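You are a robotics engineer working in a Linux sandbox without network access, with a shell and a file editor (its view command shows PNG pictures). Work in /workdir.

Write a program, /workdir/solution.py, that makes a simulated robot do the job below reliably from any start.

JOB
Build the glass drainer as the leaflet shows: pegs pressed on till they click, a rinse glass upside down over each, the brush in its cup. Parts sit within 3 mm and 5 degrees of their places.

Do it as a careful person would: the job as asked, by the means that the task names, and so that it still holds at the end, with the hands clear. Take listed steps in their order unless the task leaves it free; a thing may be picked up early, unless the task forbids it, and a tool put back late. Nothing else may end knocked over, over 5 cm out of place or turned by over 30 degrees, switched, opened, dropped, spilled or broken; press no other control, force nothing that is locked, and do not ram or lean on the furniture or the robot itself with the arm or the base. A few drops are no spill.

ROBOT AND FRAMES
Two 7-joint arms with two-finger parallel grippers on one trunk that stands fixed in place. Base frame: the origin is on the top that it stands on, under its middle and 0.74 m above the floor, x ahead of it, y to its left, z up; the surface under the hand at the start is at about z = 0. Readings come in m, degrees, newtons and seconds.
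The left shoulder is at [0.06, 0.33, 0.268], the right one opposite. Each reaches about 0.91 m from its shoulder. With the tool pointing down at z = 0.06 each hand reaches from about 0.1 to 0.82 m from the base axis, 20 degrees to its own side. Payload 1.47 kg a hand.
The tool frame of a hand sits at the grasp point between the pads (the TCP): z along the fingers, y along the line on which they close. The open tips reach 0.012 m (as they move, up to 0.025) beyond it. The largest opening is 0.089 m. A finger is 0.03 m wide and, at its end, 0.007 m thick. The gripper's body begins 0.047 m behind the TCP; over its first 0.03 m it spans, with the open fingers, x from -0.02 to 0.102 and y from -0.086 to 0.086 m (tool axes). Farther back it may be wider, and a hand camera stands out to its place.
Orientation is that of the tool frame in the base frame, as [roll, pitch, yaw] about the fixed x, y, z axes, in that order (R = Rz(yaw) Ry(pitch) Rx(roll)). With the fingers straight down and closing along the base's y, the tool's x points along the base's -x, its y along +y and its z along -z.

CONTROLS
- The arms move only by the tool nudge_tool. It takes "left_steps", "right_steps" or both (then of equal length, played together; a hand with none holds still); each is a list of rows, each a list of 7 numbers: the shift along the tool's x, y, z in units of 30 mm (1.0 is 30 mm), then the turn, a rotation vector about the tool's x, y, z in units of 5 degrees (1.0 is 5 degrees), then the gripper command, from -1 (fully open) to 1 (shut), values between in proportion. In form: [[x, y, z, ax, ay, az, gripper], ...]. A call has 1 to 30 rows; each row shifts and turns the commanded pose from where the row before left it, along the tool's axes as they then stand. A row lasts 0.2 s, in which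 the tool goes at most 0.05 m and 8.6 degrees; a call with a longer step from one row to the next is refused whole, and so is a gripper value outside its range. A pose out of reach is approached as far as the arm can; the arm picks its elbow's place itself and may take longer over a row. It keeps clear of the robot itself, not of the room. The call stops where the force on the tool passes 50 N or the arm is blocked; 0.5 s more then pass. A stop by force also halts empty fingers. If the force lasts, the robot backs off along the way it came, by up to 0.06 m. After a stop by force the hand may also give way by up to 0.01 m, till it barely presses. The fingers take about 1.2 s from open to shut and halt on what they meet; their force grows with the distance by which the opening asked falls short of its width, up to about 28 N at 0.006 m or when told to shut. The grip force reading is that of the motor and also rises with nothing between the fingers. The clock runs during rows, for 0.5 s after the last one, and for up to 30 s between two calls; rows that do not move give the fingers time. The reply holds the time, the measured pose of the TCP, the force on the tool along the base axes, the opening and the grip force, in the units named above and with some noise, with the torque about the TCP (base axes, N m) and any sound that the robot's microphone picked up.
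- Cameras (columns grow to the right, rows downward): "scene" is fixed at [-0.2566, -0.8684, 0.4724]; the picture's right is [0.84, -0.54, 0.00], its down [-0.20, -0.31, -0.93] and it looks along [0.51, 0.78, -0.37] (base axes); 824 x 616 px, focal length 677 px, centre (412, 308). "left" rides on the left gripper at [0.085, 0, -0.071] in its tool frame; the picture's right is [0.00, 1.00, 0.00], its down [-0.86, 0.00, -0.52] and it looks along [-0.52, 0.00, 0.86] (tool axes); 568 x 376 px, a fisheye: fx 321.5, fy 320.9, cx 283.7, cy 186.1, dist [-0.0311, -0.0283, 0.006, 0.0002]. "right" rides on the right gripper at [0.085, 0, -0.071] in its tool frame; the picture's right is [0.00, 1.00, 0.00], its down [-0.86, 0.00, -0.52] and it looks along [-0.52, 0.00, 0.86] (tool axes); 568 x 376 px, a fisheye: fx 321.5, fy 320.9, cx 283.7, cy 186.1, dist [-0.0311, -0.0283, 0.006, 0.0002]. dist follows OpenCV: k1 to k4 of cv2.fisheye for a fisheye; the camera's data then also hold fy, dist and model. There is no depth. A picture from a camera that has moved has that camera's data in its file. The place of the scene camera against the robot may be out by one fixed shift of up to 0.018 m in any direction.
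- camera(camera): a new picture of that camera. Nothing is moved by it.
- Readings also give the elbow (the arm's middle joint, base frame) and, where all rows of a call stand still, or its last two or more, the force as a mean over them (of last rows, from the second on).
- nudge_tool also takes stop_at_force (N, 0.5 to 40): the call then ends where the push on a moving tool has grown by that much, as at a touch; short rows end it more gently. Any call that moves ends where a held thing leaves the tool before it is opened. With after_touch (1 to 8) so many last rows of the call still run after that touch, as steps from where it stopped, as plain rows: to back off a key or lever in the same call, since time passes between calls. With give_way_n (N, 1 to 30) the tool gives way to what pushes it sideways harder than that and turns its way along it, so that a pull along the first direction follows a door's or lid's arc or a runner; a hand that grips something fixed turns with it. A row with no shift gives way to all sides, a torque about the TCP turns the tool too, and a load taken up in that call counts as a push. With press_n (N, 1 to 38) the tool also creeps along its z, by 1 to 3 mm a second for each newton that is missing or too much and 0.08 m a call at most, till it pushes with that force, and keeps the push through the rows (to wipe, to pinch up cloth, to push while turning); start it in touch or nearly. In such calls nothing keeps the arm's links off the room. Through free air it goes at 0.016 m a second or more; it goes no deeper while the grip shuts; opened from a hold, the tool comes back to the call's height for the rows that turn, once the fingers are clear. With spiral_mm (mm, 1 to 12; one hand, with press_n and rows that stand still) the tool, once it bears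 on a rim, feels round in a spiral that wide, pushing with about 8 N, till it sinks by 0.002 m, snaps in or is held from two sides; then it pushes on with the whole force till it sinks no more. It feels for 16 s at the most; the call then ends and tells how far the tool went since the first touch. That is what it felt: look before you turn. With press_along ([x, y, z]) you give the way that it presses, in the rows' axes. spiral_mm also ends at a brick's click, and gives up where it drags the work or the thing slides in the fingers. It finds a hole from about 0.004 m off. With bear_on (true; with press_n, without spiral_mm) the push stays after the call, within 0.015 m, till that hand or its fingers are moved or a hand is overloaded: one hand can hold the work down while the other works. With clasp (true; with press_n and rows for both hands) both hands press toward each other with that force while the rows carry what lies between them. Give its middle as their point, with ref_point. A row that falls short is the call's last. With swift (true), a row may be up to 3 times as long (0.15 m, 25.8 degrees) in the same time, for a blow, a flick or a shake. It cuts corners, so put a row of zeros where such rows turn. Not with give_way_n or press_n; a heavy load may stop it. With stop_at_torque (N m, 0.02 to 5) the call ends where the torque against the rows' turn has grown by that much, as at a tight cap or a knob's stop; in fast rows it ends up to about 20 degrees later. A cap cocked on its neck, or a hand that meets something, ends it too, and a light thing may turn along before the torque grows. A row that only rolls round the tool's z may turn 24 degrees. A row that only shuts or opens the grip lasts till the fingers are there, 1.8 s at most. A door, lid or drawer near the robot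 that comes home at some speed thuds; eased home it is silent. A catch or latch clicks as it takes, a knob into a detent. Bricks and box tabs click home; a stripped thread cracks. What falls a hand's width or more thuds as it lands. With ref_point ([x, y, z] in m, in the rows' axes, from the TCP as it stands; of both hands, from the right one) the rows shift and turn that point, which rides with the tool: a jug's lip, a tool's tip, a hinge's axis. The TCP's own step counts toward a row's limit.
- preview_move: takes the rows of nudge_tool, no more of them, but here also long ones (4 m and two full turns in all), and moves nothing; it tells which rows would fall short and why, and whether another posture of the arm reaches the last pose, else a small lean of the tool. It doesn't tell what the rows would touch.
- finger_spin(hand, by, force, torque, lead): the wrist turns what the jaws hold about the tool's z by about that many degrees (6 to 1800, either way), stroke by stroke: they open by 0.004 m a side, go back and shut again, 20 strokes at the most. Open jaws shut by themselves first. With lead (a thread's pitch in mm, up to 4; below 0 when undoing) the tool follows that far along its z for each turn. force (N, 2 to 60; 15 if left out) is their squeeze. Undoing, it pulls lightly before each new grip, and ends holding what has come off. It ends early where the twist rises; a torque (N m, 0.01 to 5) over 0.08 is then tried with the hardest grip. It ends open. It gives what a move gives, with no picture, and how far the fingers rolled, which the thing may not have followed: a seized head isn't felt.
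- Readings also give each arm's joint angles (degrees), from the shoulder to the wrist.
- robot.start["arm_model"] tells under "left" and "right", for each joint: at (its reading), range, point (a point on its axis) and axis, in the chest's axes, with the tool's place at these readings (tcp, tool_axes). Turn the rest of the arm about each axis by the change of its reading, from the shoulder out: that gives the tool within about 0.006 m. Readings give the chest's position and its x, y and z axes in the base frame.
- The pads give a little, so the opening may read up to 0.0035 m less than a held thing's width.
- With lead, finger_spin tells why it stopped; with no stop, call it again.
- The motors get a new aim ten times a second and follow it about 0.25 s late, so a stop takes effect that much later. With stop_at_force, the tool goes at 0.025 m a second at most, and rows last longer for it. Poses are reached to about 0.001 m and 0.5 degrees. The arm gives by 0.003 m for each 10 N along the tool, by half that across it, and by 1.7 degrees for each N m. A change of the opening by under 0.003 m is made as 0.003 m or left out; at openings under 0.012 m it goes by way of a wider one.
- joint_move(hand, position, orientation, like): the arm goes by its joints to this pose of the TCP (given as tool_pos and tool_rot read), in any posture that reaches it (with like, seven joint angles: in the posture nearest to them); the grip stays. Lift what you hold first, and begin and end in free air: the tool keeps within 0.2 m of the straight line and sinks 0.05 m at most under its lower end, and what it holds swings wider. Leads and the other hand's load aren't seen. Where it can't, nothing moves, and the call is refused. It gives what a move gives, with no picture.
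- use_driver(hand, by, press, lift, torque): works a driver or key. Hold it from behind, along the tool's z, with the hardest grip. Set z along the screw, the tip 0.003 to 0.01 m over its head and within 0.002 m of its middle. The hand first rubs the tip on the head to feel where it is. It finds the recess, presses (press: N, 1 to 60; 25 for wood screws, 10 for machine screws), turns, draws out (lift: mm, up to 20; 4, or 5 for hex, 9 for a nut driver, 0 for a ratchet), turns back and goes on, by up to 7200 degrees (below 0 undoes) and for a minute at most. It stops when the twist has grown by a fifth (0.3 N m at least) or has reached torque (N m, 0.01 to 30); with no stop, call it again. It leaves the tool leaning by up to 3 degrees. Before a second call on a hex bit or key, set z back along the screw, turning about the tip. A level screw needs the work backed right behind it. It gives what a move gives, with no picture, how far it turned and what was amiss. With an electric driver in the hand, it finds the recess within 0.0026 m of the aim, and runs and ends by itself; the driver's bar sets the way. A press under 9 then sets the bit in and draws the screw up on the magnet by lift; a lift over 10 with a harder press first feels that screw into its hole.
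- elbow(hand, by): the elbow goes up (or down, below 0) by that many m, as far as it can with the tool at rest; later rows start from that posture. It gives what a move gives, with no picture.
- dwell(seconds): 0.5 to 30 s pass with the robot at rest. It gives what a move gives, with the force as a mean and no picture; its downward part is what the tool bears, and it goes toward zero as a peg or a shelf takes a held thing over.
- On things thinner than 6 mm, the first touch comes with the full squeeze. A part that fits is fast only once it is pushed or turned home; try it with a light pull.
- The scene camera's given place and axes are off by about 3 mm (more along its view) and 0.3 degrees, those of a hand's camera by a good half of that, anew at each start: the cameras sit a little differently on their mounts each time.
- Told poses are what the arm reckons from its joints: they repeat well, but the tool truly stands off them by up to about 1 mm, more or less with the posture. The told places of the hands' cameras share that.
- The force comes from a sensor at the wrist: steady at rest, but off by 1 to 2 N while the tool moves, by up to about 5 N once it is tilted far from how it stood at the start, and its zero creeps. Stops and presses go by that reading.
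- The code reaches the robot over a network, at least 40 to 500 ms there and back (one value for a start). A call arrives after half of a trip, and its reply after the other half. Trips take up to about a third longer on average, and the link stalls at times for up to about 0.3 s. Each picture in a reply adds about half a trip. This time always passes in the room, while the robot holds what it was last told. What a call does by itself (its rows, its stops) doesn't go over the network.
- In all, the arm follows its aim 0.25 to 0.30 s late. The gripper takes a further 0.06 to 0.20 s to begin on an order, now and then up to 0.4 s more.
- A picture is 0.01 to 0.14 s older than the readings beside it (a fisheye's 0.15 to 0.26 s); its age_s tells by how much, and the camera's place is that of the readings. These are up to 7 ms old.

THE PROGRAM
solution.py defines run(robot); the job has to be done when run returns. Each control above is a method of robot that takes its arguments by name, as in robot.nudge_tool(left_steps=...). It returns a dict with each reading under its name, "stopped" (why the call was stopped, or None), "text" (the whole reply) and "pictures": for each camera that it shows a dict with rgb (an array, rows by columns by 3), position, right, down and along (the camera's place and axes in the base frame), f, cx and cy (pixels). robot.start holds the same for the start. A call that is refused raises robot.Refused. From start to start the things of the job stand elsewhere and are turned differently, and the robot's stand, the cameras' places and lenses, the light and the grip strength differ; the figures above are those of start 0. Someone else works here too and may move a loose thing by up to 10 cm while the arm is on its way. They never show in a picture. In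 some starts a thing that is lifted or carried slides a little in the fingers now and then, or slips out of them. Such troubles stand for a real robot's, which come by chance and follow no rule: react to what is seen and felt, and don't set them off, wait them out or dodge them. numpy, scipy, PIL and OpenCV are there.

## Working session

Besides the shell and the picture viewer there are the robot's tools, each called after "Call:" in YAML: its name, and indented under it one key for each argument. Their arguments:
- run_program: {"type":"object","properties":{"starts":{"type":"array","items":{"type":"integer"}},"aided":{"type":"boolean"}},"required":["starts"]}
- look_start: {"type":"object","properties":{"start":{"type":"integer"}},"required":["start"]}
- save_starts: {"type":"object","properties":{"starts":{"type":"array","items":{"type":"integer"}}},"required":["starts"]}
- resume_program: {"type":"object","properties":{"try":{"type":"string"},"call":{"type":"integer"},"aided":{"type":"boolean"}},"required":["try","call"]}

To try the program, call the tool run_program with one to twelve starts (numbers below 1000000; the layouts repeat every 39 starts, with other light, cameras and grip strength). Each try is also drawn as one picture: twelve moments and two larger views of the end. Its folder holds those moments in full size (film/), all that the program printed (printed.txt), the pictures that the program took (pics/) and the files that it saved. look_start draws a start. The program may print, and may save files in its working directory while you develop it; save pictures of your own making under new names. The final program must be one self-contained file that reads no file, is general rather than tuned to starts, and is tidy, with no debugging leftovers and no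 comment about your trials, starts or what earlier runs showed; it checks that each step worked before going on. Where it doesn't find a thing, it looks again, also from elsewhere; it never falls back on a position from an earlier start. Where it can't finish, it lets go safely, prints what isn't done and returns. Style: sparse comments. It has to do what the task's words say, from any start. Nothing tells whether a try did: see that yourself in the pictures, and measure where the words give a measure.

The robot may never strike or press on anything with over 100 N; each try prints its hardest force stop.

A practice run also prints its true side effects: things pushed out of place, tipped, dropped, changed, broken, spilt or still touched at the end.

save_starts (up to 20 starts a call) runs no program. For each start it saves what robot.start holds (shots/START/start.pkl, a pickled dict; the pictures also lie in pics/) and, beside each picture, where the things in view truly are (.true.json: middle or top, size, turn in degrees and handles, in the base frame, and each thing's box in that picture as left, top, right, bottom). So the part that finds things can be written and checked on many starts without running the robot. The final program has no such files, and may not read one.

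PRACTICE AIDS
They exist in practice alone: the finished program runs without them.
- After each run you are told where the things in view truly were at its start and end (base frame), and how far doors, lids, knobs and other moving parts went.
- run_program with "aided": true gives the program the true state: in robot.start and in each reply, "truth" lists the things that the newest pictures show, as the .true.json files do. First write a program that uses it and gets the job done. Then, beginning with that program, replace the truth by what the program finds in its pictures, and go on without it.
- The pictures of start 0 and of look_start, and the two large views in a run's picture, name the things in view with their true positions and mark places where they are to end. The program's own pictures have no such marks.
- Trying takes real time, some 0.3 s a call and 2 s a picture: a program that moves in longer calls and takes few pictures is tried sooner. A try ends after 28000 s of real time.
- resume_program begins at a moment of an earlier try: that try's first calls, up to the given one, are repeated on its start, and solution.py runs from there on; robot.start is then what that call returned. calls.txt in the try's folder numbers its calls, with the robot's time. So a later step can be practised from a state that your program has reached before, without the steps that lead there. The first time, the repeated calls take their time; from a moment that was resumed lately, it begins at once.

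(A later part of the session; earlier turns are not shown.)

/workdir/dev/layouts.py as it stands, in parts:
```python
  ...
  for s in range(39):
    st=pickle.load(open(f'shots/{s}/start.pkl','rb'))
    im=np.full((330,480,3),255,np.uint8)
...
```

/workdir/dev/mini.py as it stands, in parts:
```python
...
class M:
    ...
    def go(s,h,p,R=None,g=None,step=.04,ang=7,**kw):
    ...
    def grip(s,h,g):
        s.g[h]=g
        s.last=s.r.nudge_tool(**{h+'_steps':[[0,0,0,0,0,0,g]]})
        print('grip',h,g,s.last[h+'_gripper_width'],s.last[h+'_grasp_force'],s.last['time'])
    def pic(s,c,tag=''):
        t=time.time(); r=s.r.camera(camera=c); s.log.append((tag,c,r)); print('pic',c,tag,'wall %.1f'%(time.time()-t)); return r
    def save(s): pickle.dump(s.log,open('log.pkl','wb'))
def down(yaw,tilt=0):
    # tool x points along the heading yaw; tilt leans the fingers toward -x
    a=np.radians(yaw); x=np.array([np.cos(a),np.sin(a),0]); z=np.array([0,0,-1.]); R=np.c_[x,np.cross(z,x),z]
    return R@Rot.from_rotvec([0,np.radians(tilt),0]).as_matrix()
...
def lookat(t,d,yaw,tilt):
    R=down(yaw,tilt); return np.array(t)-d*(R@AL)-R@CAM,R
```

```bash
cd /workdir; ls runs/004_start2 runs/004_start2/*/; cut -c1-400 runs/004_start2/printed.txt | head -90; cat runs/004_start2/calls.txt | cut -c1-200
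```

```text
runs/004_start2:
calls.txt
film
film.png
log.pkl
pics
printed.txt
solution.py

runs/004_start2/film/:
00_0s.png
01_3s.png
02_3s.png
03_9s.png
04_9s.png
05_14s.png
06_14s.png
07_20s.png
08_20s.png
09_21s.png
10_21s.png
11_21s.png

runs/004_start2/pics/:
000_left.json
000_left.png
000_right.json
000_right.png
000_scene.json
000_scene.png
002_scene.json
002_scene.png
004_left.json
004_left.png
007_left.json
007_left.png
009_left.json
009_left.png
011_left.json
011_left.png
014_left.json
014_left.png
016_left.json
016_left.png
018_left.json
018_left.png
021_left.json
021_left.png
023_scene.json
023_scene.png
[{'name': 'drip pan', 'centre': [0.592, 0.537, 0.009], 'size': [0.216, 0.084, 0.017], 'yaw': -123.0, 'tilt': 0, 'foot_top_z': [0.0, 0.017]}, {'name': 'rinse glass', 'centre': [0.18, 0.33, 0.036], 'size': [0.057, 0.056, 0.072], 'yaw': 147.0, 'tilt': 0, 'foot_top_z': [0.0, 0.072]}, {'name': 'rinse glass', 'centre': [0.309, 0.052, 0.036], 'size': [0.057, 0.056, 0.072], 'yaw': -145.0, 'tilt': 0, 'foot
['Refused', '__class__', '__delattr__', '__dict__', '__dir__', '__doc__', '__eq__', '__firstlineno__', '__format__', '__ge__', '__getattr__', '__getattribute__', '__getstate__', '__gt__', '__hash__', '__init__', '__init_subclass__', '__le__', '__lt__', '__module__', '__ne__', '__new__', '__reduce__', '__reduce_ex__', '__repr__', '__setattr__', '__sizeof__', '__static_attributes__', '__str__', '__s
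go right 10 t 2.8 err [-1.   0.3  0.4] 0.1 None [] [24.6, -39.4, -18.9, 128.7, -11.8, 89.2, -170.1] [-0.1, 0.1, -0.1] wall 2.3
time: 2.8
left_tool_pos: [0.3619, 0.5287, 0.311]
left_tool_rot: [-180.0, 0.0, 180.0]
left_wrist_force: [0.0, 0.0, -0.1]
left_moment: [0.0, 0.01, 0.0]
left_gripper_width: 0.0888
left_grasp_force: 0.1
left_joint angles: [-45.8, -23.3, 10.2, 125.7, 4.1, 77.4, 142.7]
left_elbow: [0.0187, 0.2741, 0.558]
right_tool_pos: [0.349, -0.3497, 0.3504]
right_tool_rot: [179.9, 0.0, -179.9]
right_wrist_force: [-0.1, 0.1, -0.1]
right_moment: [-0.02, -0.02, 0.0]
right_gripper_width: 0.0888
right_grasp_force: 0.1
right_joint angles: [24.6, -39.4, -18.9, 128.7, -11.8, 89.2, -170.1]
right_elbow: [-0.0671, -0.407, 0.5258]
right joints allow a turn about the tool's z of: [360.0, -80.0]
chest position: [-0.0001, 0.0001, 0.268]
chest axes: [[1.0, -0.0001, 0.0], [0.0001, 1.0, 0.0], [0.0, 0.0, 1.0]]
dict_keys(['stopped', 'text', 'time', 'left_tool_pos', 'left_tool_rot', 'left_wrist_force', 'left_moment', 'left_gripper_width', 'left_grasp_force', 'left_joint angles', 'left_elbow', 'right_tool_pos', 'right_tool_rot', 'right_wrist_force', 'right_moment', 'right_gripper_width', 'right_grasp_force', 'right_joint angles', 'right_elbow', "right joints allow a turn about the tool's z of", 'chest posi
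pic scene  wall 1.3
taken
dict_keys(['stopped', 'text', 'taken', 'truth', 'pictures'])
go left 11 t 6.6 err [-0.1  0.6  0.7] 0.11 None [] [-22.2, 17.0, 28.8, 98.2, 5.9, 51.4, 137.4] [-0.2, 0.1, 0.1] wall 2.7
pic left leaflet wall 1.4
go left 4 t 9.1 err [-0.3 -0.6 -0.9] 0.11 None [] [-18.1, 2.3, 32.6, 115.8, 12.1, 45.4, 143.1] [-0.2, 0.2, 0.1] wall 2.2
pic left leaflet wall 1.7
go left 3 t 10.5 err [-0.6  0.6 -0.6] 0.19 None [] [-11.8, -9.3, 37.9, 126.4, 16.9, 42.7, 152.2] [0.0, 0.1, -0.1] wall 1.2
pic left leaflet wall 1.3
go left 8 t 13.0 err [ 1.6 -0.4  1.7] 0.1 None [] [-16.0, 9.5, 43.0, 109.0, -15.0, 94.2, 166.2] [0.3, 0.2, -0.3] wall 2.1
pic left base wall 1.5
go left 3 t 14.3 err [-0.6  0.5 -0.7] 0.22 None [] [-13.1, 18.1, 39.8, 117.3, -20.3, 80.4, 172.4] [0.6, -0.2, -0.4] wall 1.2
pic left base wall 1.7
go left 5 t 16.2 err [0.4 0.1 0.2] 0.14 None [] [-19.3, -20.7, 33.3, 153.1, 15.7, 45.4, 136.1] [-0.1, 0.1, -0.1] wall 2.0
pic left base wall 1.4
go left 7 t 18.6 err [-0.2 -0.3 -0.2] 0.0 None [] [-32.1, -26.3, 48.8, 152.9, 26.5, 48.4, 175.3] [0.1, -0.2, 0.1] wall 1.7
pic left base wall 1.3
go left 7 t 20.3 err [-2.   5.1 -0.4] 17.7 None [] [-63.6, -67.7, 72.6, 147.1, 63.6, 80.2, 175.5] [0.1, 0.3, -0.2] wall 2.5
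pic left base wall 1.7
{'stopped': None, 'text': "left hand would fall short: row 2 (row 2: the arm would meet the robot's body; short by 0.347 m and 0.0 degrees; another posture of the arm reaches the last pose)", 'left hand would fall short': "row 2 (row 2: the arm would meet the robot's body; short by 0.347 m and 0.0 degrees; another posture of the arm reaches the last pose)", 'truth': [{'name': 'drip pan', 'centre':
pic scene  wall 0.9
1 2.8 s nudge_tool
2 2.9 s camera
3 6.6 s nudge_tool
4 6.7 s camera
5 9.1 s nudge_tool
6 9.2 s camera
7 10.5 s nudge_tool
8 10.6 s camera
9 13.0 s nudge_tool
10 13.1 s camera
11 14.3 s nudge_tool
12 14.5 s camera
13 16.2 s nudge_tool
14 16.3 s camera
15 18.6 s nudge_tool
16 18.6 s camera
17 20.3 s nudge_tool
18 20.4 s camera
19 20.5 s preview_move
20 20.6 s camera
```

View /workdir/runs/004_start2/film.png

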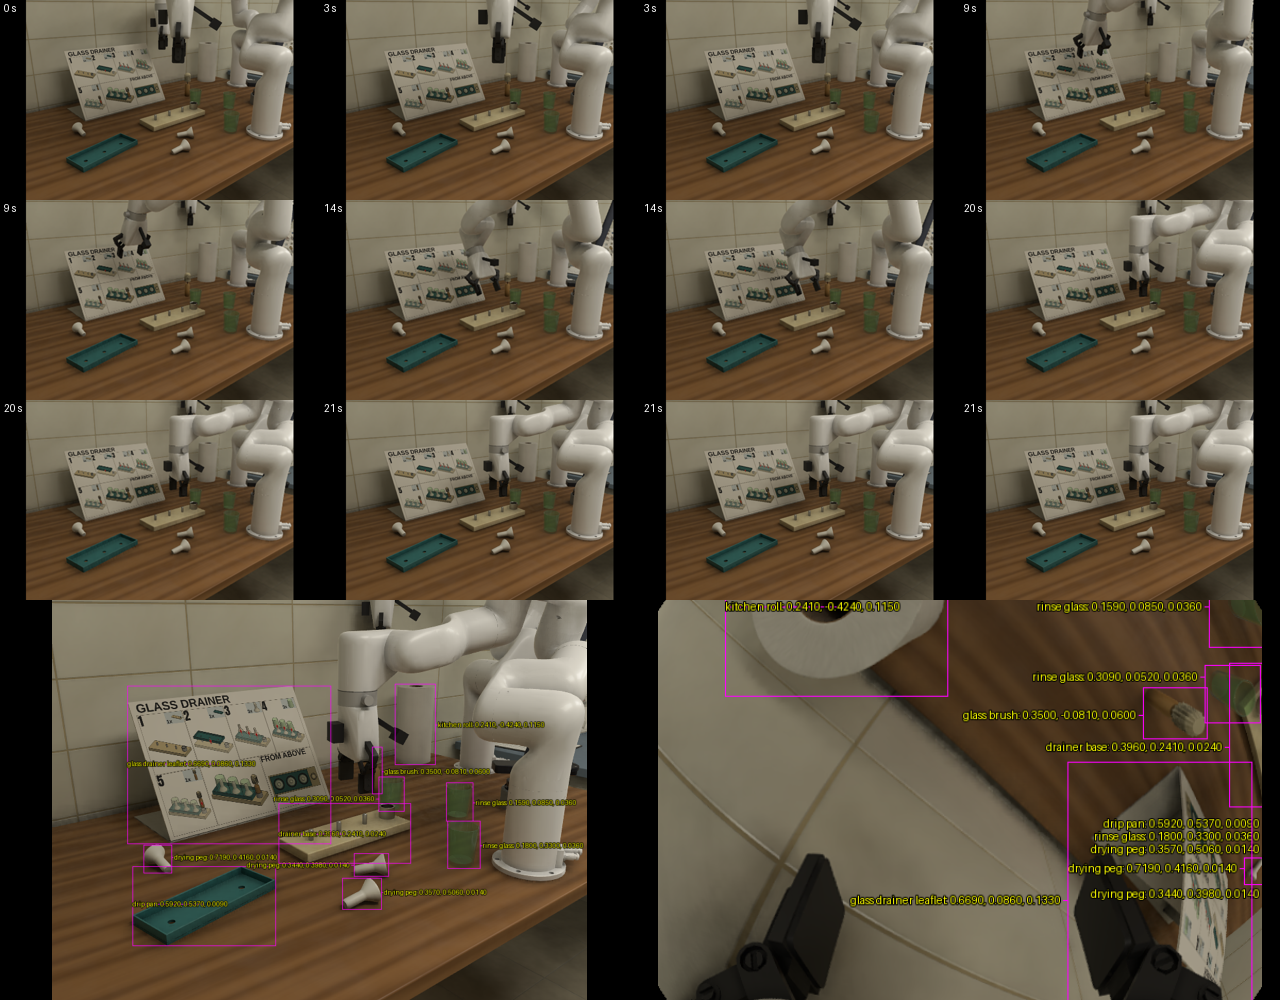

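```bash
cd /workdir; cat > dev/mont.py <<'E'
import sys, cv2, numpy as np, glob, os
# usage: mont.py out cols scale [flip] files...
out,cols,sc=sys.argv[1],int(sys.argv[2]),float(sys.argv[3]); fs=sys.argv[4:]
flip=fs[0]=='flip'
if flip: fs=fs[1:]
t=[]
for f in fs:
    im=cv2.imread(f)
    if flip: im=im[::-1,::-1]
    im=(255*(im/255.)**.75).astype(np.uint8)
    im=cv2.resize(im,None,fx=sc,fy=sc,interpolation=cv2.INTER_CUBIC if sc>1 else cv2.INTER_AREA)
    cv2.putText(im,os.path.basename(f)[:-4],(5,20),0,.6,(0,255,255),1); t.append(im)
H=max(i.shape[0] for i in t); W=max(i.shape[1] for i in t)
t=[np.pad(i,((0,H-i.shape[0]),(0,W-i.shape[1]),(0,0))) for i in t]
while len(t)%cols: t.append(t[0]*0)
cv2.imwrite('/workdir/view/'+out,np.vstack([np.hstack(t[r*cols:r*cols+cols]) for r in range(len(t)//cols)]))
E
cd runs/004_start2/pics; python3 /workdir/dev/mont.py a.jpg 2 1.6 flip 004_left.png 007_left.png 009_left.png 011_left.png 014_left.png 016_left.png
```

```text
(no output)
```

View /workdir/view/a.jpg

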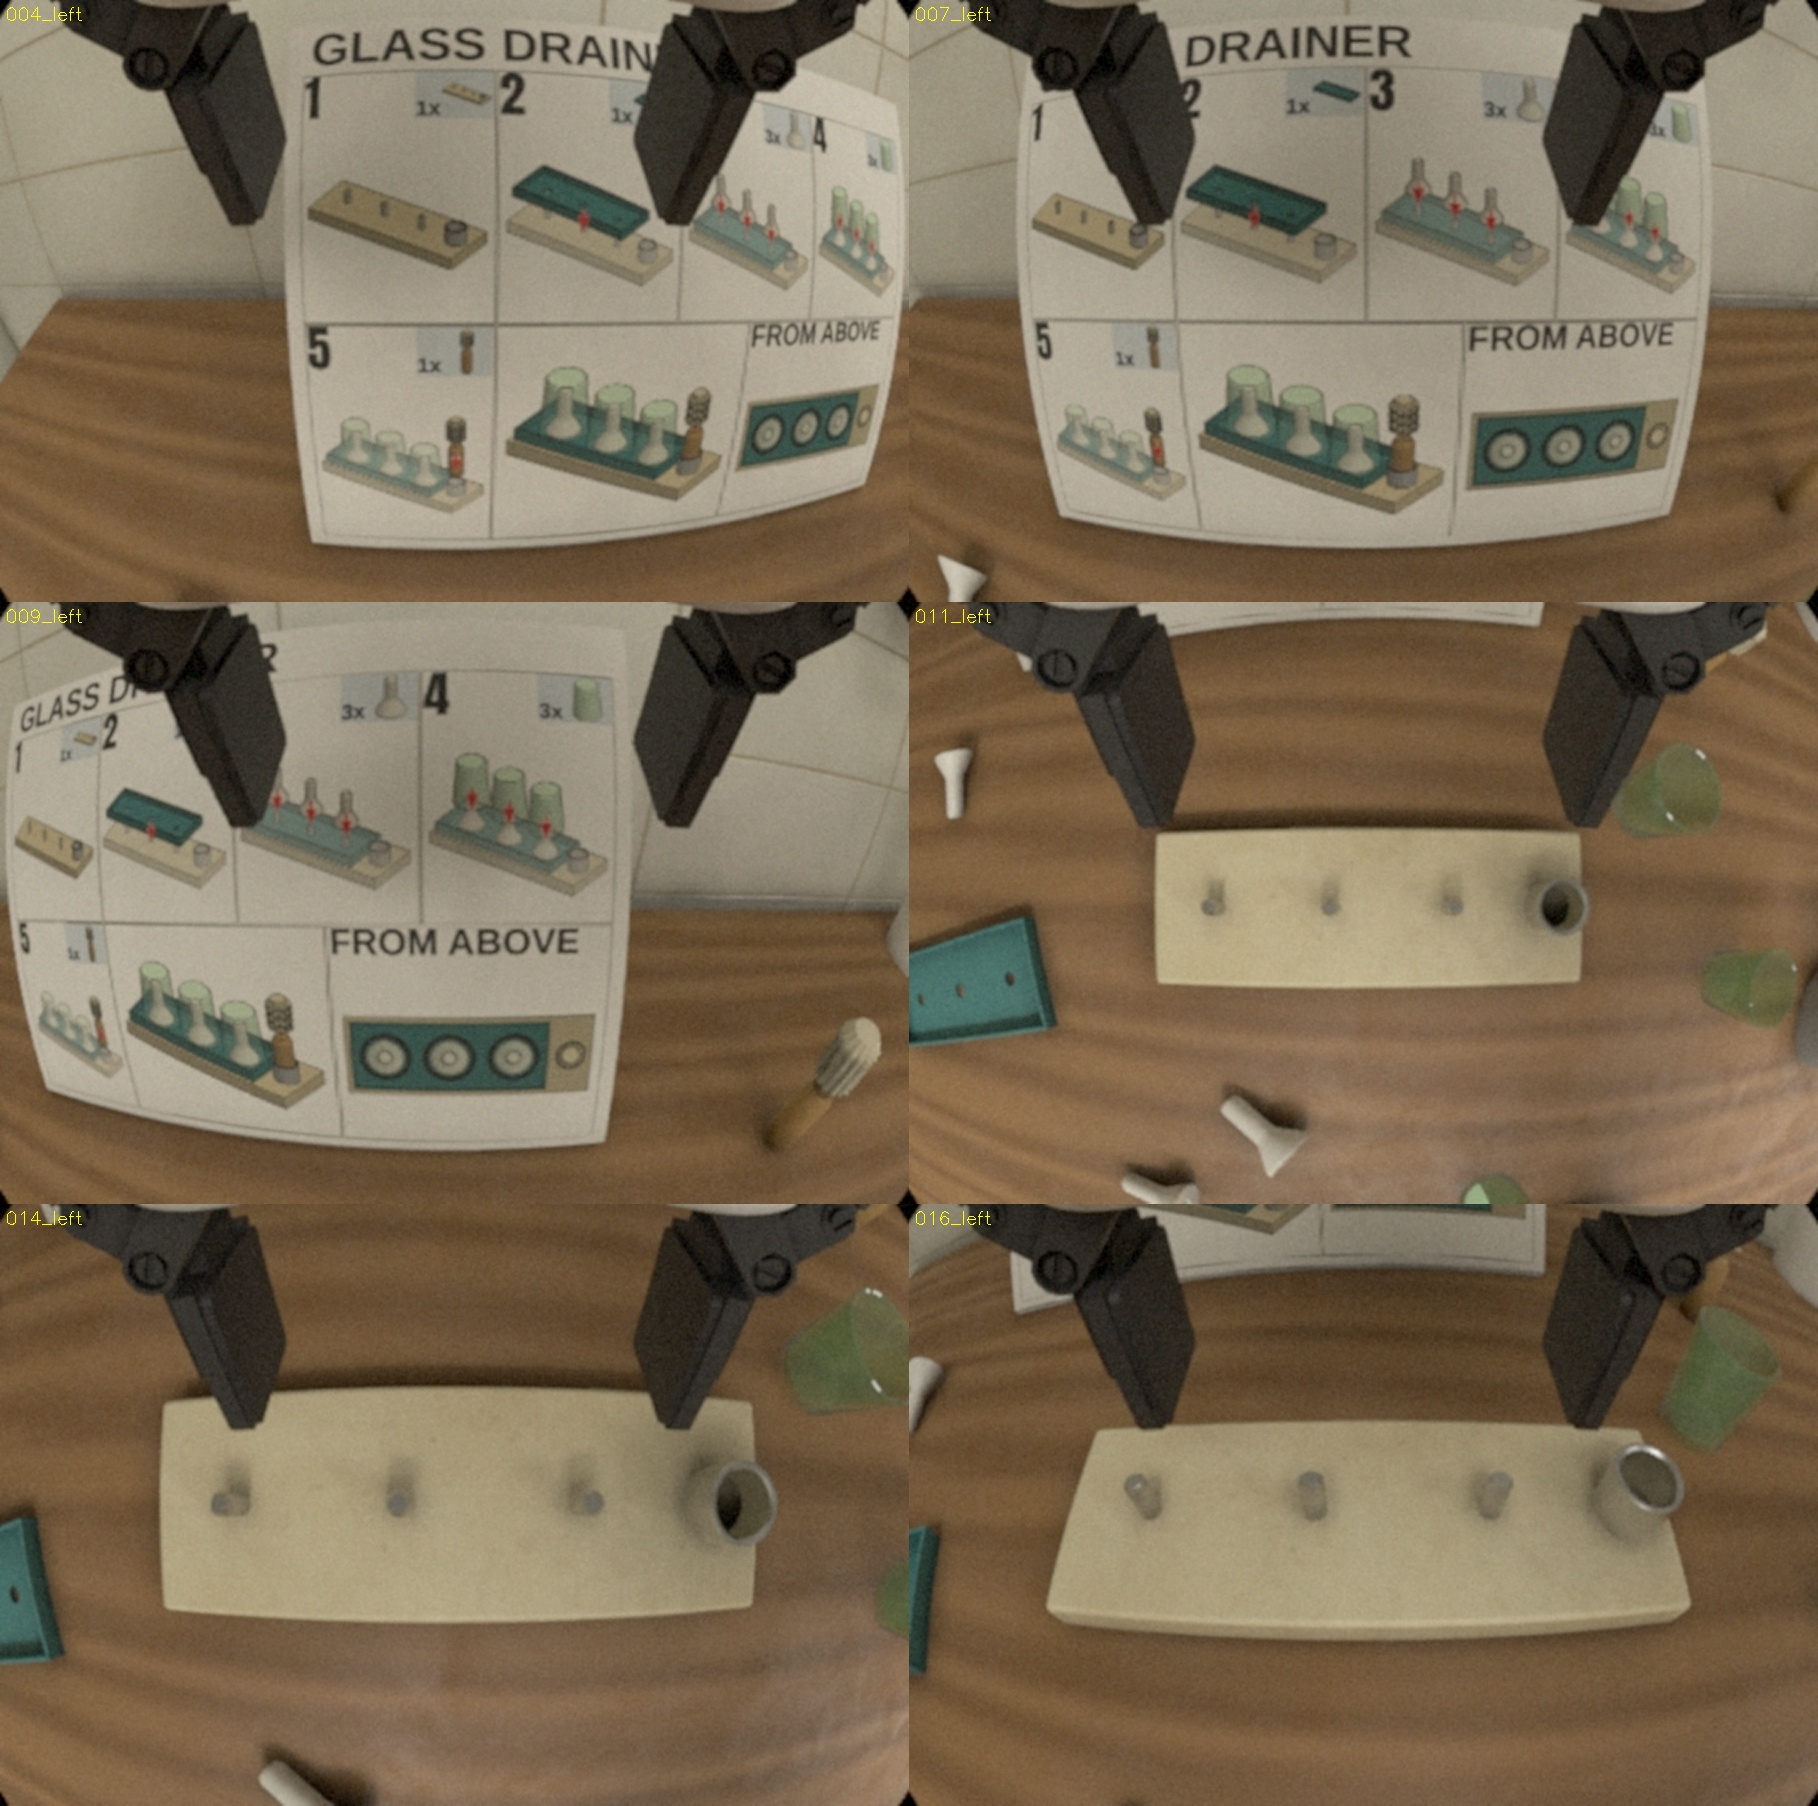

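```bash
cd /workdir; cat dev/mini.py > solution.py; cat >> solution.py <<'E'
def run(robot):
    m=M(robot)
    things=robot.start['truth']
    get=lambda n:[t for t in things if t['name']==n]
    m.go('right',[.35,-.2,.35])
    def views(tag,c,L,h='left'):
        for d,yaw,tilt in L:
            p,R=lookat(c,d,yaw,tilt); m.go(h,p,R); m.pic(h,tag)
    b=np.array(get('drainer base')[0]['centre'])
    views('pan',[.592,.537,.005],[(.2,147,31),(.18,147,-15)])
    views('peg',[.357,.506,.014],[(.16,126,31),(.14,126,-10),(.16,180,-10)])
    m.go('left',[.4,.35,.2],down(135))
    views('base',b,[(.19,135,-25)])
    ex=np.array([-.7071,-.7071,0])
    views('cup',b+ex*.1,[(.17,135,-15),(.17,135,31)])
    m.go('left',[.4,.25,.25],down(135))
    m.go('left',[.35,.45,.25],down(135))
    # gripper portrait by the right camera
    p,R=lookat([.309,.052,.036],.2,180,31); m.go('right',p+[0,0,.1],R); 
    views('glass',[.309,.052,.04],[(.22,180,31)],'right')
    m.go('right',[.3,-.15,.3],down(180))
    views('brush',[.35,-.081,.07],[(.24,225,-20)],'right')
    views('glass',[.309,.052,.04],[(.24,250,-20)],'right')
    m.go('right',[.3,-.15,.3],down(240))
    m.go('left',[.42,.3,.3],down(180))
    p,R=lookat([.42,.3,.4],.33,270,-58.7); m.go('right',p,R); m.pic('right','grip_side')
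    m.grip('left',1); m.pic('right','grip_side_shut'); m.pic('left','shut')
    m.go('left',[.42,.3,.3],down(90)); m.pic('right','grip_back_shut')
    for g in(.6,0,-.4,-1):
        m.grip('left',g); m.pic('right','grip_back'); m.pic('left','g%g'%g)
    m.pic('scene')
    m.save()
E
```

```text
(no output)
```

Call:
run_program:
  starts: [2]
  aided: true

```text
start 2: the program ran to its end; ended at 55 s after 50 calls; force stops 0; side effects: pressed on hk wall east with the arm or base; picture: runs/005_start2/film.png
truly, at the start (base frame, m): drip pan middle [0.592, 0.537, 0.009], turned -123.0 degrees; rinse glass middle [0.18, 0.33, 0.036], turned 147.0 degrees; rinse glass middle [0.309, 0.052, 0.036], turned -145.0 degrees; rinse glass middle [0.159, 0.085, 0.036], turned -67.0 degrees; glass brush middle [0.35, -0.081, 0.06], turned -130.0 degrees; drying peg middle [0.719, 0.416, 0.014], turned 138.0 degrees; drying peg middle [0.357, 0.506, 0.014], turned 36.0 degrees; drying peg middle [0.344, 0.398, 0.014], turned 7.0 degrees; glass drainer leaflet middle [0.669, 0.086, 0.133], turned -134.0 degrees; drainer base middle [0.396, 0.241, 0.024], turned -135.0 degrees
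truly, at the end (base frame, m): drip pan middle [0.592, 0.537, 0.009], turned -123.0 degrees; rinse glass middle [0.18, 0.33, 0.036], turned 147.0 degrees; rinse glass middle [0.309, 0.052, 0.036], turned -145.0 degrees; rinse glass middle [0.159, 0.085, 0.036], turned -67.0 degrees; glass brush middle [0.35, -0.081, 0.06], turned -130.0 degrees; drying peg middle [0.719, 0.416, 0.014], turned 138.0 degrees; drying peg middle [0.357, 0.506, 0.014], turned 36.0 degrees; drying peg middle [0.344, 0.398, 0.014], turned 7.0 degrees; drainer base middle [0.396, 0.241, 0.024], turned -135.0 degrees; kitchen roll middle [0.241, -0.424, 0.115], turned -135.0 degrees; glass drainer leaflet middle [0.669, 0.086, 0.133], turned -134.0 degrees
pic left base wall 1.9
go left 3 t 19.6 err [-0.4  0.  -0.9] 0.32 None [] [-5.1, -39.8, 45.0, 172.0, 56.1, 35.6, 124.9] [-0.4, 0.3, -0.1] wall 2.1
pic left cup wall 1.6
go left 7 t 21.7 err [ 0.6 -0.5  0.4] 0.28 None [] [-83.9, -27.5, 115.9, 124.4, 16.4, 75.1, 153.9] [0.0, -0.5, -0.6] wall 1.9
pic left cup wall 1.5
go left 5 t 23.5 err [-0.8  1.4  1. ] 0.3 None [] [-36.3, -34.0, 41.0, 135.9, 22.9, 72.5, 127.4] [0.0, -0.4, 0.3] wall 1.9
go left 6 t 25.5 err [-0.2  0.3 -0.4] 0.0 None [] [-44.9, -33.8, 18.7, 142.3, 10.9, 70.4, 102.1] [0.4, 0.0, 0.1] wall 2.2
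go right 7 t 28.4 err [-0.2 -0.2 -0.5] 0.14 None [] [33.9, 19.1, 10.5, 93.2, 17.9, 91.0, -138.8] [-0.2, -0.4, -0.4] wall 2.3
go right 2 t 29.5 err [-0.6 -0.6  0.6] 0.1 None [] [34.0, 23.0, 10.9, 100.1, 17.3, 80.6, -141.4] [0.1, -0.3, -0.2] wall 0.9
pic right glass wall 1.7
go right 7 t 31.8 err [-0.1 -0.7 -1.3] 0.1 None [] [29.0, -35.7, 5.9, 136.8, 3.5, 78.8, -147.0] [0.0, 0.2, -0.3] wall 1.8
go right 7 t 34.0 err [0.5 0.8 0.2] 0.31 None [] [51.6, -50.8, -15.8, 170.1, -16.1, 40.4, -175.4] [-0.1, 0.2, 0.0] wall 1.9
pic right brush wall 1.6
go right 4 t 35.5 err [ 0.2 -0.3  0.6] 0.22 None [] [93.9, -31.4, -47.0, 158.5, -32.8, 28.7, -175.3] [0.3, 0.1, -0.2] wall 1.8
pic right glass wall 2.0
go right 5 t 38.1 err [ -7.8  62.6 -76.6] 12.09 stopped in row 4 (right hand): the arm was blocked (forearm on something outside); the commanded pose is now the measured one [] [95.6, -49.5, -44.2, 149.6, -35.6, 62.5, -170.1] [0.1, 0.0, 0.1] wall 2.3
go left 7 t 40.3 err [ 0.3 -0.3  0.5] 0.25 None [] [-49.7, -33.5, 42.3, 126.5, 22.4, 80.3, 163.5] [0.2, -0.1, -0.1] wall 2.6
go right 8 t 42.4 err [-122.9 -154.4 -203.5] 50.84 stopped in row 2 (right hand): the arm was blocked (forearm on something outside); the commanded pose is now the measured one [] [95.8, -49.7, -44.5, 148.9, -35.3, 60.9, -171.8] [0.1, 0.2, 0.0] wall 2.0
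pic right grip_side wall 1.8
grip left 1 0.0 21.1 44.5
pic right grip_side_shut wall 1.4
pic left shut wall 1.3
go left 13 t 48.0 err [ 0.6 -0.4 -0.9] 0.2 None [] [-29.1, -26.1, 27.7, 127.2, 12.2, 76.8, 83.2] [0.2, 0.0, -0.2] wall 3.1
pic right grip_back_shut wall 1.9
grip left 0.6 0.018 0.0 49.6
pic right grip_back wall 1.4
pic left g0.6 wall 1.2
grip left 0 0.0448 0.0 51.3
pic right grip_back wall 1.4
pic left g0 wall 1.3
grip left -0.4 0.062 0.1 52.8
pic right grip_back wall 1.4
pic left g-0.4 wall 1.3
grip left -1 0.0888 0.0 54.5
pic right grip_back wall 1.3
pic left g-1 wall 1.2
pic scene  wall 1.0
```

```bash
cd /workdir/runs/005_start2/pics; ls *.png | tr '\n' ' '; python3 /workdir/dev/mont.py a.jpg 3 1.15 flip $(ls *.png | grep -v '^000' | head -12)
```

```text
000_left.png 000_right.png 000_scene.png 004_left.png 006_left.png 008_left.png 011_left.png 013_left.png 017_left.png 019_left.png 021_left.png 028_right.png 031_right.png 034_right.png 039_right.png 041_right.png 042_left.png 045_right.png 047_right.png 048_left.png 050_right.png 051_left.png 053_right.png 054_left.png 057_right.png 058_left.png 059_scene.png 
```

View /workdir/view/a.jpg

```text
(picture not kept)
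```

```bash
cd /workdir; cat > /tmp/a.py <<'E'
import sys; sys.path.insert(0,'dev')
from layouts import *
for s in range(39):
    th=things(s); g=lambda n:[t for t in th if t['name']==n]
    if not g('drainer base'): continue
    B=g('drainer base')[0]; a=np.radians(B['yaw']); R=np.array([[np.cos(a),-np.sin(a)],[np.sin(a),np.cos(a)]])
    loc=lambda p:np.round(R.T@(np.array(p[:2])-B['centre'][:2]),3)
    L=g('glass drainer leaflet')[0]
    P=np.array([loc(t['centre']) for t in th if t['name'] in('drip pan','rinse glass','glass brush','drying peg')])
    print(s,B['centre'][:2],B['yaw'],'leaf',loc(L['centre']),L['yaw']-B['yaw'],'org',loc([0,0]),'L',loc([.06,.33]),'R',loc([.06,-.33]),P.min(0),P.max(0))
E
python3 /tmp/a.py
```

```text
0 [0.26, -0.2] -90.0 leaf [0.093 0.333] 1.0 org [-0.2  -0.26] L [-0.53 -0.2 ] R [ 0.13 -0.2 ] [-0.374 -0.152] [0.273 0.154]
1 [0.361, 0.205] -135.0 leaf [-0.113  0.266] 8.0 org [ 0.4  -0.11] L [ 0.124 -0.301] R [0.591 0.165] [-0.488 -0.204] [0.314 0.069]
2 [0.396, 0.241] -135.0 leaf [-0.083  0.303] 1.0 org [ 0.45 -0.11] L [ 0.175 -0.301] R [0.641 0.166] [-0.352 -0.216] [0.278 0.195]
3 [0.361, 0.276] -135.0 leaf [0.078 0.303] -7.0 org [ 0.45 -0.06] L [ 0.175 -0.251] R [0.641 0.216] [-0.415 -0.227] [0.354 0.17 ]
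4 [0.396, 0.241] -135.0 leaf [0.034 0.267] -12.0 org [ 0.45 -0.11] L [ 0.175 -0.301] R [0.641 0.166] [-0.346 -0.214] [0.378 0.153]
5 [0.396, 0.17] -135.0 leaf [-0.104  0.234] 0.0 org [ 0.4  -0.16] L [ 0.124 -0.351] R [0.591 0.116] [-0.413 -0.199] [0.228 0.22 ]
6 [0.396, -0.241] -45.0 leaf [0.039 0.243] -2.0 org [-0.45 -0.11] L [-0.641  0.166] R [-0.175 -0.301] [-0.333 -0.185] [0.376 0.167]
7 [0.255, 0.17] -135.0 leaf [-0.085  0.235] 1.0 org [ 0.301 -0.06 ] L [ 0.025 -0.251] R [0.491 0.216] [-0.343 -0.196] [0.421 0.107]
8 [0.361, 0.134] -135.0 leaf [-0.084  0.264] 2.0 org [ 0.35  -0.161] L [ 0.074 -0.351] R [0.541 0.115] [-0.458 -0.225] [0.373 0.028]
9 [0.325, 0.17] -135.0 leaf [-0.058  0.281] 1.0 org [ 0.35 -0.11] L [ 0.074 -0.301] R [0.541 0.166] [-0.31  -0.229] [0.28  0.113]
10 [0.325, 0.099] -135.0 leaf [-0.078  0.299] -3.0 org [ 0.3  -0.16] L [ 0.024 -0.351] R [0.491 0.116] [-0.424 -0.168] [0.364 0.122]
11 [0.396, 0.241] -135.0 leaf [-0.112  0.328] 1.0 org [ 0.45 -0.11] L [ 0.175 -0.301] R [0.641 0.166] [-0.368 -0.186] [0.326 0.161]
12 [0.396, 0.24] -135.0 leaf [0.045 0.289] -8.0 org [ 0.45 -0.11] L [ 0.174 -0.301] R [0.641 0.165] [-0.295 -0.24 ] [0.23  0.097]
13 [0.325, 0.17] -135.0 leaf [-0.033  0.313] 3.0 org [ 0.35 -0.11] L [ 0.074 -0.301] R [0.541 0.166] [-0.397 -0.172] [0.385 0.127]
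14 [0.396, 0.241] -135.0 leaf [-0.021  0.327] 0.0 org [ 0.45 -0.11] L [ 0.175 -0.301] R [0.641 0.166] [-0.414 -0.202] [0.342 0.202]
15 [0.396, 0.24] -135.0 leaf [-0.066  0.313] -3.0 org [ 0.45 -0.11] L [ 0.174 -0.301] R [0.641 0.165] [-0.385 -0.207] [0.36  0.129]
16 [0.255, 0.17] -135.0 leaf [-0.1    0.293] 7.0 org [ 0.301 -0.06 ] L [ 0.025 -0.251] R [0.491 0.216] [-0.351 -0.188] [0.338 0.126]
18 [0.396, 0.241] -135.0 leaf [-0.099  0.314] 3.0 org [ 0.45 -0.11] L [ 0.175 -0.301] R [0.641 0.166] [-0.364 -0.194] [0.306 0.157]
19 [0.254, 0.17] -135.0 leaf [-0.112  0.261] 4.0 org [ 0.3   -0.059] L [ 0.024 -0.25 ] R [0.491 0.216] [-0.323 -0.168] [0.347 0.18 ]
20 [0.396, 0.17] -135.0 leaf [0.086 0.32 ] 3.0 org [ 0.4  -0.16] L [ 0.124 -0.351] R [0.591 0.116] [-0.343 -0.264] [0.281 0.158]
21 [0.396, 0.241] -135.0 leaf [0.001 0.301] -3.0 org [ 0.45 -0.11] L [ 0.175 -0.301] R [0.641 0.166] [-0.425 -0.227] [0.432 0.086]
22 [0.31, -0.25] -90.0 leaf [0.088 0.309] 1.0 org [-0.25 -0.31] L [-0.58 -0.25] R [ 0.08 -0.25] [-0.329 -0.17 ] [0.278 0.134]
23 [0.396, 0.17] -135.0 leaf [-0.023  0.298] 2.0 org [ 0.4  -0.16] L [ 0.124 -0.351] R [0.591 0.116] [-0.307 -0.236] [0.356 0.046]
24 [0.31, -0.25] -90.0 leaf [0.123 0.286] 3.0 org [-0.25 -0.31] L [-0.58 -0.25] R [ 0.08 -0.25] [-0.472 -0.263] [0.302 0.131]
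25 [0.396, 0.241] -135.0 leaf [0.024 0.267] -1.0 org [ 0.45 -0.11] L [ 0.175 -0.301] R [0.641 0.166] [-0.356 -0.169] [0.372 0.156]
26 [0.396, 0.17] -135.0 leaf [-0.079  0.307] 5.0 org [ 0.4  -0.16] L [ 0.124 -0.351] R [0.591 0.116] [-0.382 -0.26 ] [0.31  0.165]
27 [0.26, 0.3] -90.0 leaf [-0.01   0.288] 1.0 org [ 0.3  -0.26] L [-0.03 -0.2 ] R [ 0.63 -0.2 ] [-0.3   -0.203] [0.399 0.234]
28 [0.396, 0.17] -135.0 leaf [-0.086  0.216] -1.0 org [ 0.4  -0.16] L [ 0.124 -0.351] R [0.591 0.116] [-0.407 -0.239] [0.391 0.106]
29 [0.396, -0.241] -45.0 leaf [-0.031  0.303] -9.0 org [-0.45 -0.11] L [-0.641  0.166] R [-0.175 -0.301] [-0.31  -0.172] [0.303 0.211]
30 [0.325, 0.241] -135.0 leaf [-0.03   0.308] 4.0 org [ 0.4   -0.059] L [ 0.124 -0.25 ] R [0.591 0.216] [-0.306 -0.265] [0.35  0.148]
31 [0.396, 0.17] -135.0 leaf [0.057 0.293] 7.0 org [ 0.4  -0.16] L [ 0.124 -0.351] R [0.591 0.116] [-0.274 -0.189] [0.302 0.112]
32 [0.396, 0.241] -135.0 leaf [-0.035  0.284] 0.0 org [ 0.45 -0.11] L [ 0.175 -0.301] R [0.641 0.166] [-0.356 -0.24 ] [0.332 0.132]
33 [0.396, 0.241] -135.0 leaf [-0.051  0.303] -9.0 org [ 0.45 -0.11] L [ 0.175 -0.301] R [0.641 0.166] [-0.38  -0.208] [0.28  0.144]
34 [0.396, 0.17] -135.0 leaf [0.01  0.296] 0.0 org [ 0.4  -0.16] L [ 0.124 -0.351] R [0.591 0.116] [-0.305 -0.194] [0.239 0.112]
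35 [0.396, 0.17] -135.0 leaf [-0.021  0.307] 2.0 org [ 0.4  -0.16] L [ 0.124 -0.351] R [0.591 0.116] [-0.298 -0.264] [0.392 0.127]
36 [0.396, 0.241] -135.0 leaf [-0.039  0.322] 4.0 org [ 0.45 -0.11] L [ 0.175 -0.301] R [0.641 0.166] [-0.337 -0.252] [0.33  0.146]
37 [0.396, 0.24] -135.0 leaf [-0.009  0.275] -5.0 org [ 0.45 -0.11] L [ 0.174 -0.301] R [0.641 0.165] [-0.359 -0.182] [0.283 0.161]
38 [0.325, 0.241] -135.0 leaf [-0.001  0.305] 1.0 org [ 0.4   -0.059] L [ 0.124 -0.25 ] R [0.591 0.216] [-0.276 -0.185] [0.344 0.151]
```

```bash
cd /workdir; cat > dev/geo.py <<'E'
import numpy as np, cv2, json, pickle, glob
class Cam:
    def __init__(s,d):
        s.p=np.array(d['position'],float); R=np.array([d['right'],d['down'],d['along']],float).T
        U,_,V=np.linalg.svd(R); s.R=U@V
        s.f=np.array([d['f'],d.get('fy',d['f'])]); s.c=np.array([d['cx'],d['cy']]); s.k=d.get('dist') if d.get('model')=='fisheye' else None
        s.rgb=d.get('rgb')
    def proj(s,P):
        q=(np.asarray(P,float)-s.p)@s.R
        if s.k is None: return q[...,:2]/np.maximum(q[...,2:],1e-6)*s.f+s.c
        r=np.hypot(q[...,0],q[...,1])+1e-12; t=np.arctan2(r,q[...,2]); t2=t*t;k=s.k
        td=t*(1+t2*(k[0]+t2*(k[1]+t2*(k[2]+t2*k[3]))))
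        return q[...,:2]*(td/r)[...,None]*s.f+s.c
    def ray(s,uv):
        m=(np.asarray(uv,float)-s.c)/s.f
        if s.k is None: d=np.concatenate([m,np.ones_like(m[...,:1])],-1)
        else:
            td=np.linalg.norm(m,axis=-1)+1e-12; t=td.copy();k=s.k
            for _ in range(12): t2=t*t; t=td/(1+t2*(k[0]+t2*(k[1]+t2*(k[2]+t2*k[3]))))
            d=np.concatenate([m*(np.sin(t)/td)[...,None],np.cos(t)[...,None]],-1)
        return (d/np.linalg.norm(d,axis=-1,keepdims=True))@s.R.T
    def hit(s,uv,z=0):
        d=s.ray(uv); return s.p+d*((z-s.p[2])/d[...,2])[...,None]
def load(f):
    d=json.load(open(f[:-4]+'.json')); d['rgb']=cv2.imread(f)[...,::-1].copy(); return Cam(d)
def plane(cam,o,ex,ey,xr,yr,res,grid=None):
    xs=np.arange(xr[0],xr[1],res); ys=np.arange(yr[1],yr[0],-res)
    P=np.array(o)+xs[None,:,None]*np.array(ex)+ys[:,None,None]*np.array(ey)
    uv=cam.proj(P).astype(np.float32)
    im=cv2.remap(cam.rgb[...,::-1].copy(),uv[...,0],uv[...,1],cv2.INTER_CUBIC)
    im=(255*(im/255.)**.75).astype(np.uint8)
    if grid:
        ov=im.copy()
        for g in np.arange(np.ceil(xr[0]/grid)*grid,xr[1],grid):
            u=int(round((g-xr[0])/res)); cv2.line(ov,(u,0),(u,im.shape[0]),(255,255,0),1); cv2.putText(im,'%d'%round(g*1000),(u+1,12),0,.35,(0,255,255))
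        for g in np.arange(np.ceil(yr[0]/grid)*grid,yr[1],grid):
            v=int(round((yr[1]-g)/res)); cv2.line(ov,(0,v),(im.shape[1],v),(255,255,0),1); cv2.putText(im,'%d'%round(g*1000),(1,v-1),0,.35,(0,255,255))
        im=cv2.addWeighted(im,.75,ov,.25,0)
    return im
def tile(t,cols,name):
    H=max(i.shape[0] for i in t); W=max(i.shape[1] for i in t)
    t=[np.pad(i,((0,H-i.shape[0]),(0,W-i.shape[1]),(0,0))) for i in t]
    while len(t)%cols: t.append(t[0]*0)
    cv2.imwrite('/workdir/view/'+name,np.vstack([np.hstack(t[r*cols:r*cols+cols]) for r in range(len(t)//cols)]))
E
cat > /tmp/a.py <<'E'
import sys; sys.path.insert(0,'dev')
from layouts import *; from geo import *
T=[]
for s in [0,2,4,6,8,12,16,20,22,24,27,29]:
    th=things(s); B=[t for t in th if t['name']=='drainer base'][0]; a=np.radians(B['yaw'])
    st=pickle.load(open(f'shots/{s}/start.pkl','rb'))
    im=plane(Cam(st['pictures']['scene']),[*B['centre'][:2],0],[np.cos(a),np.sin(a),0],[-np.sin(a),np.cos(a),0],(-1.1,1.1),(-.6,.7),.0036,.1)
    cv2.putText(im,str(s),(30,40),0,.8,(0,255,255),2);T.append(im)
tile(T,3,'a.jpg')
E
python3 /tmp/a.py
```

```text
(no output)
```

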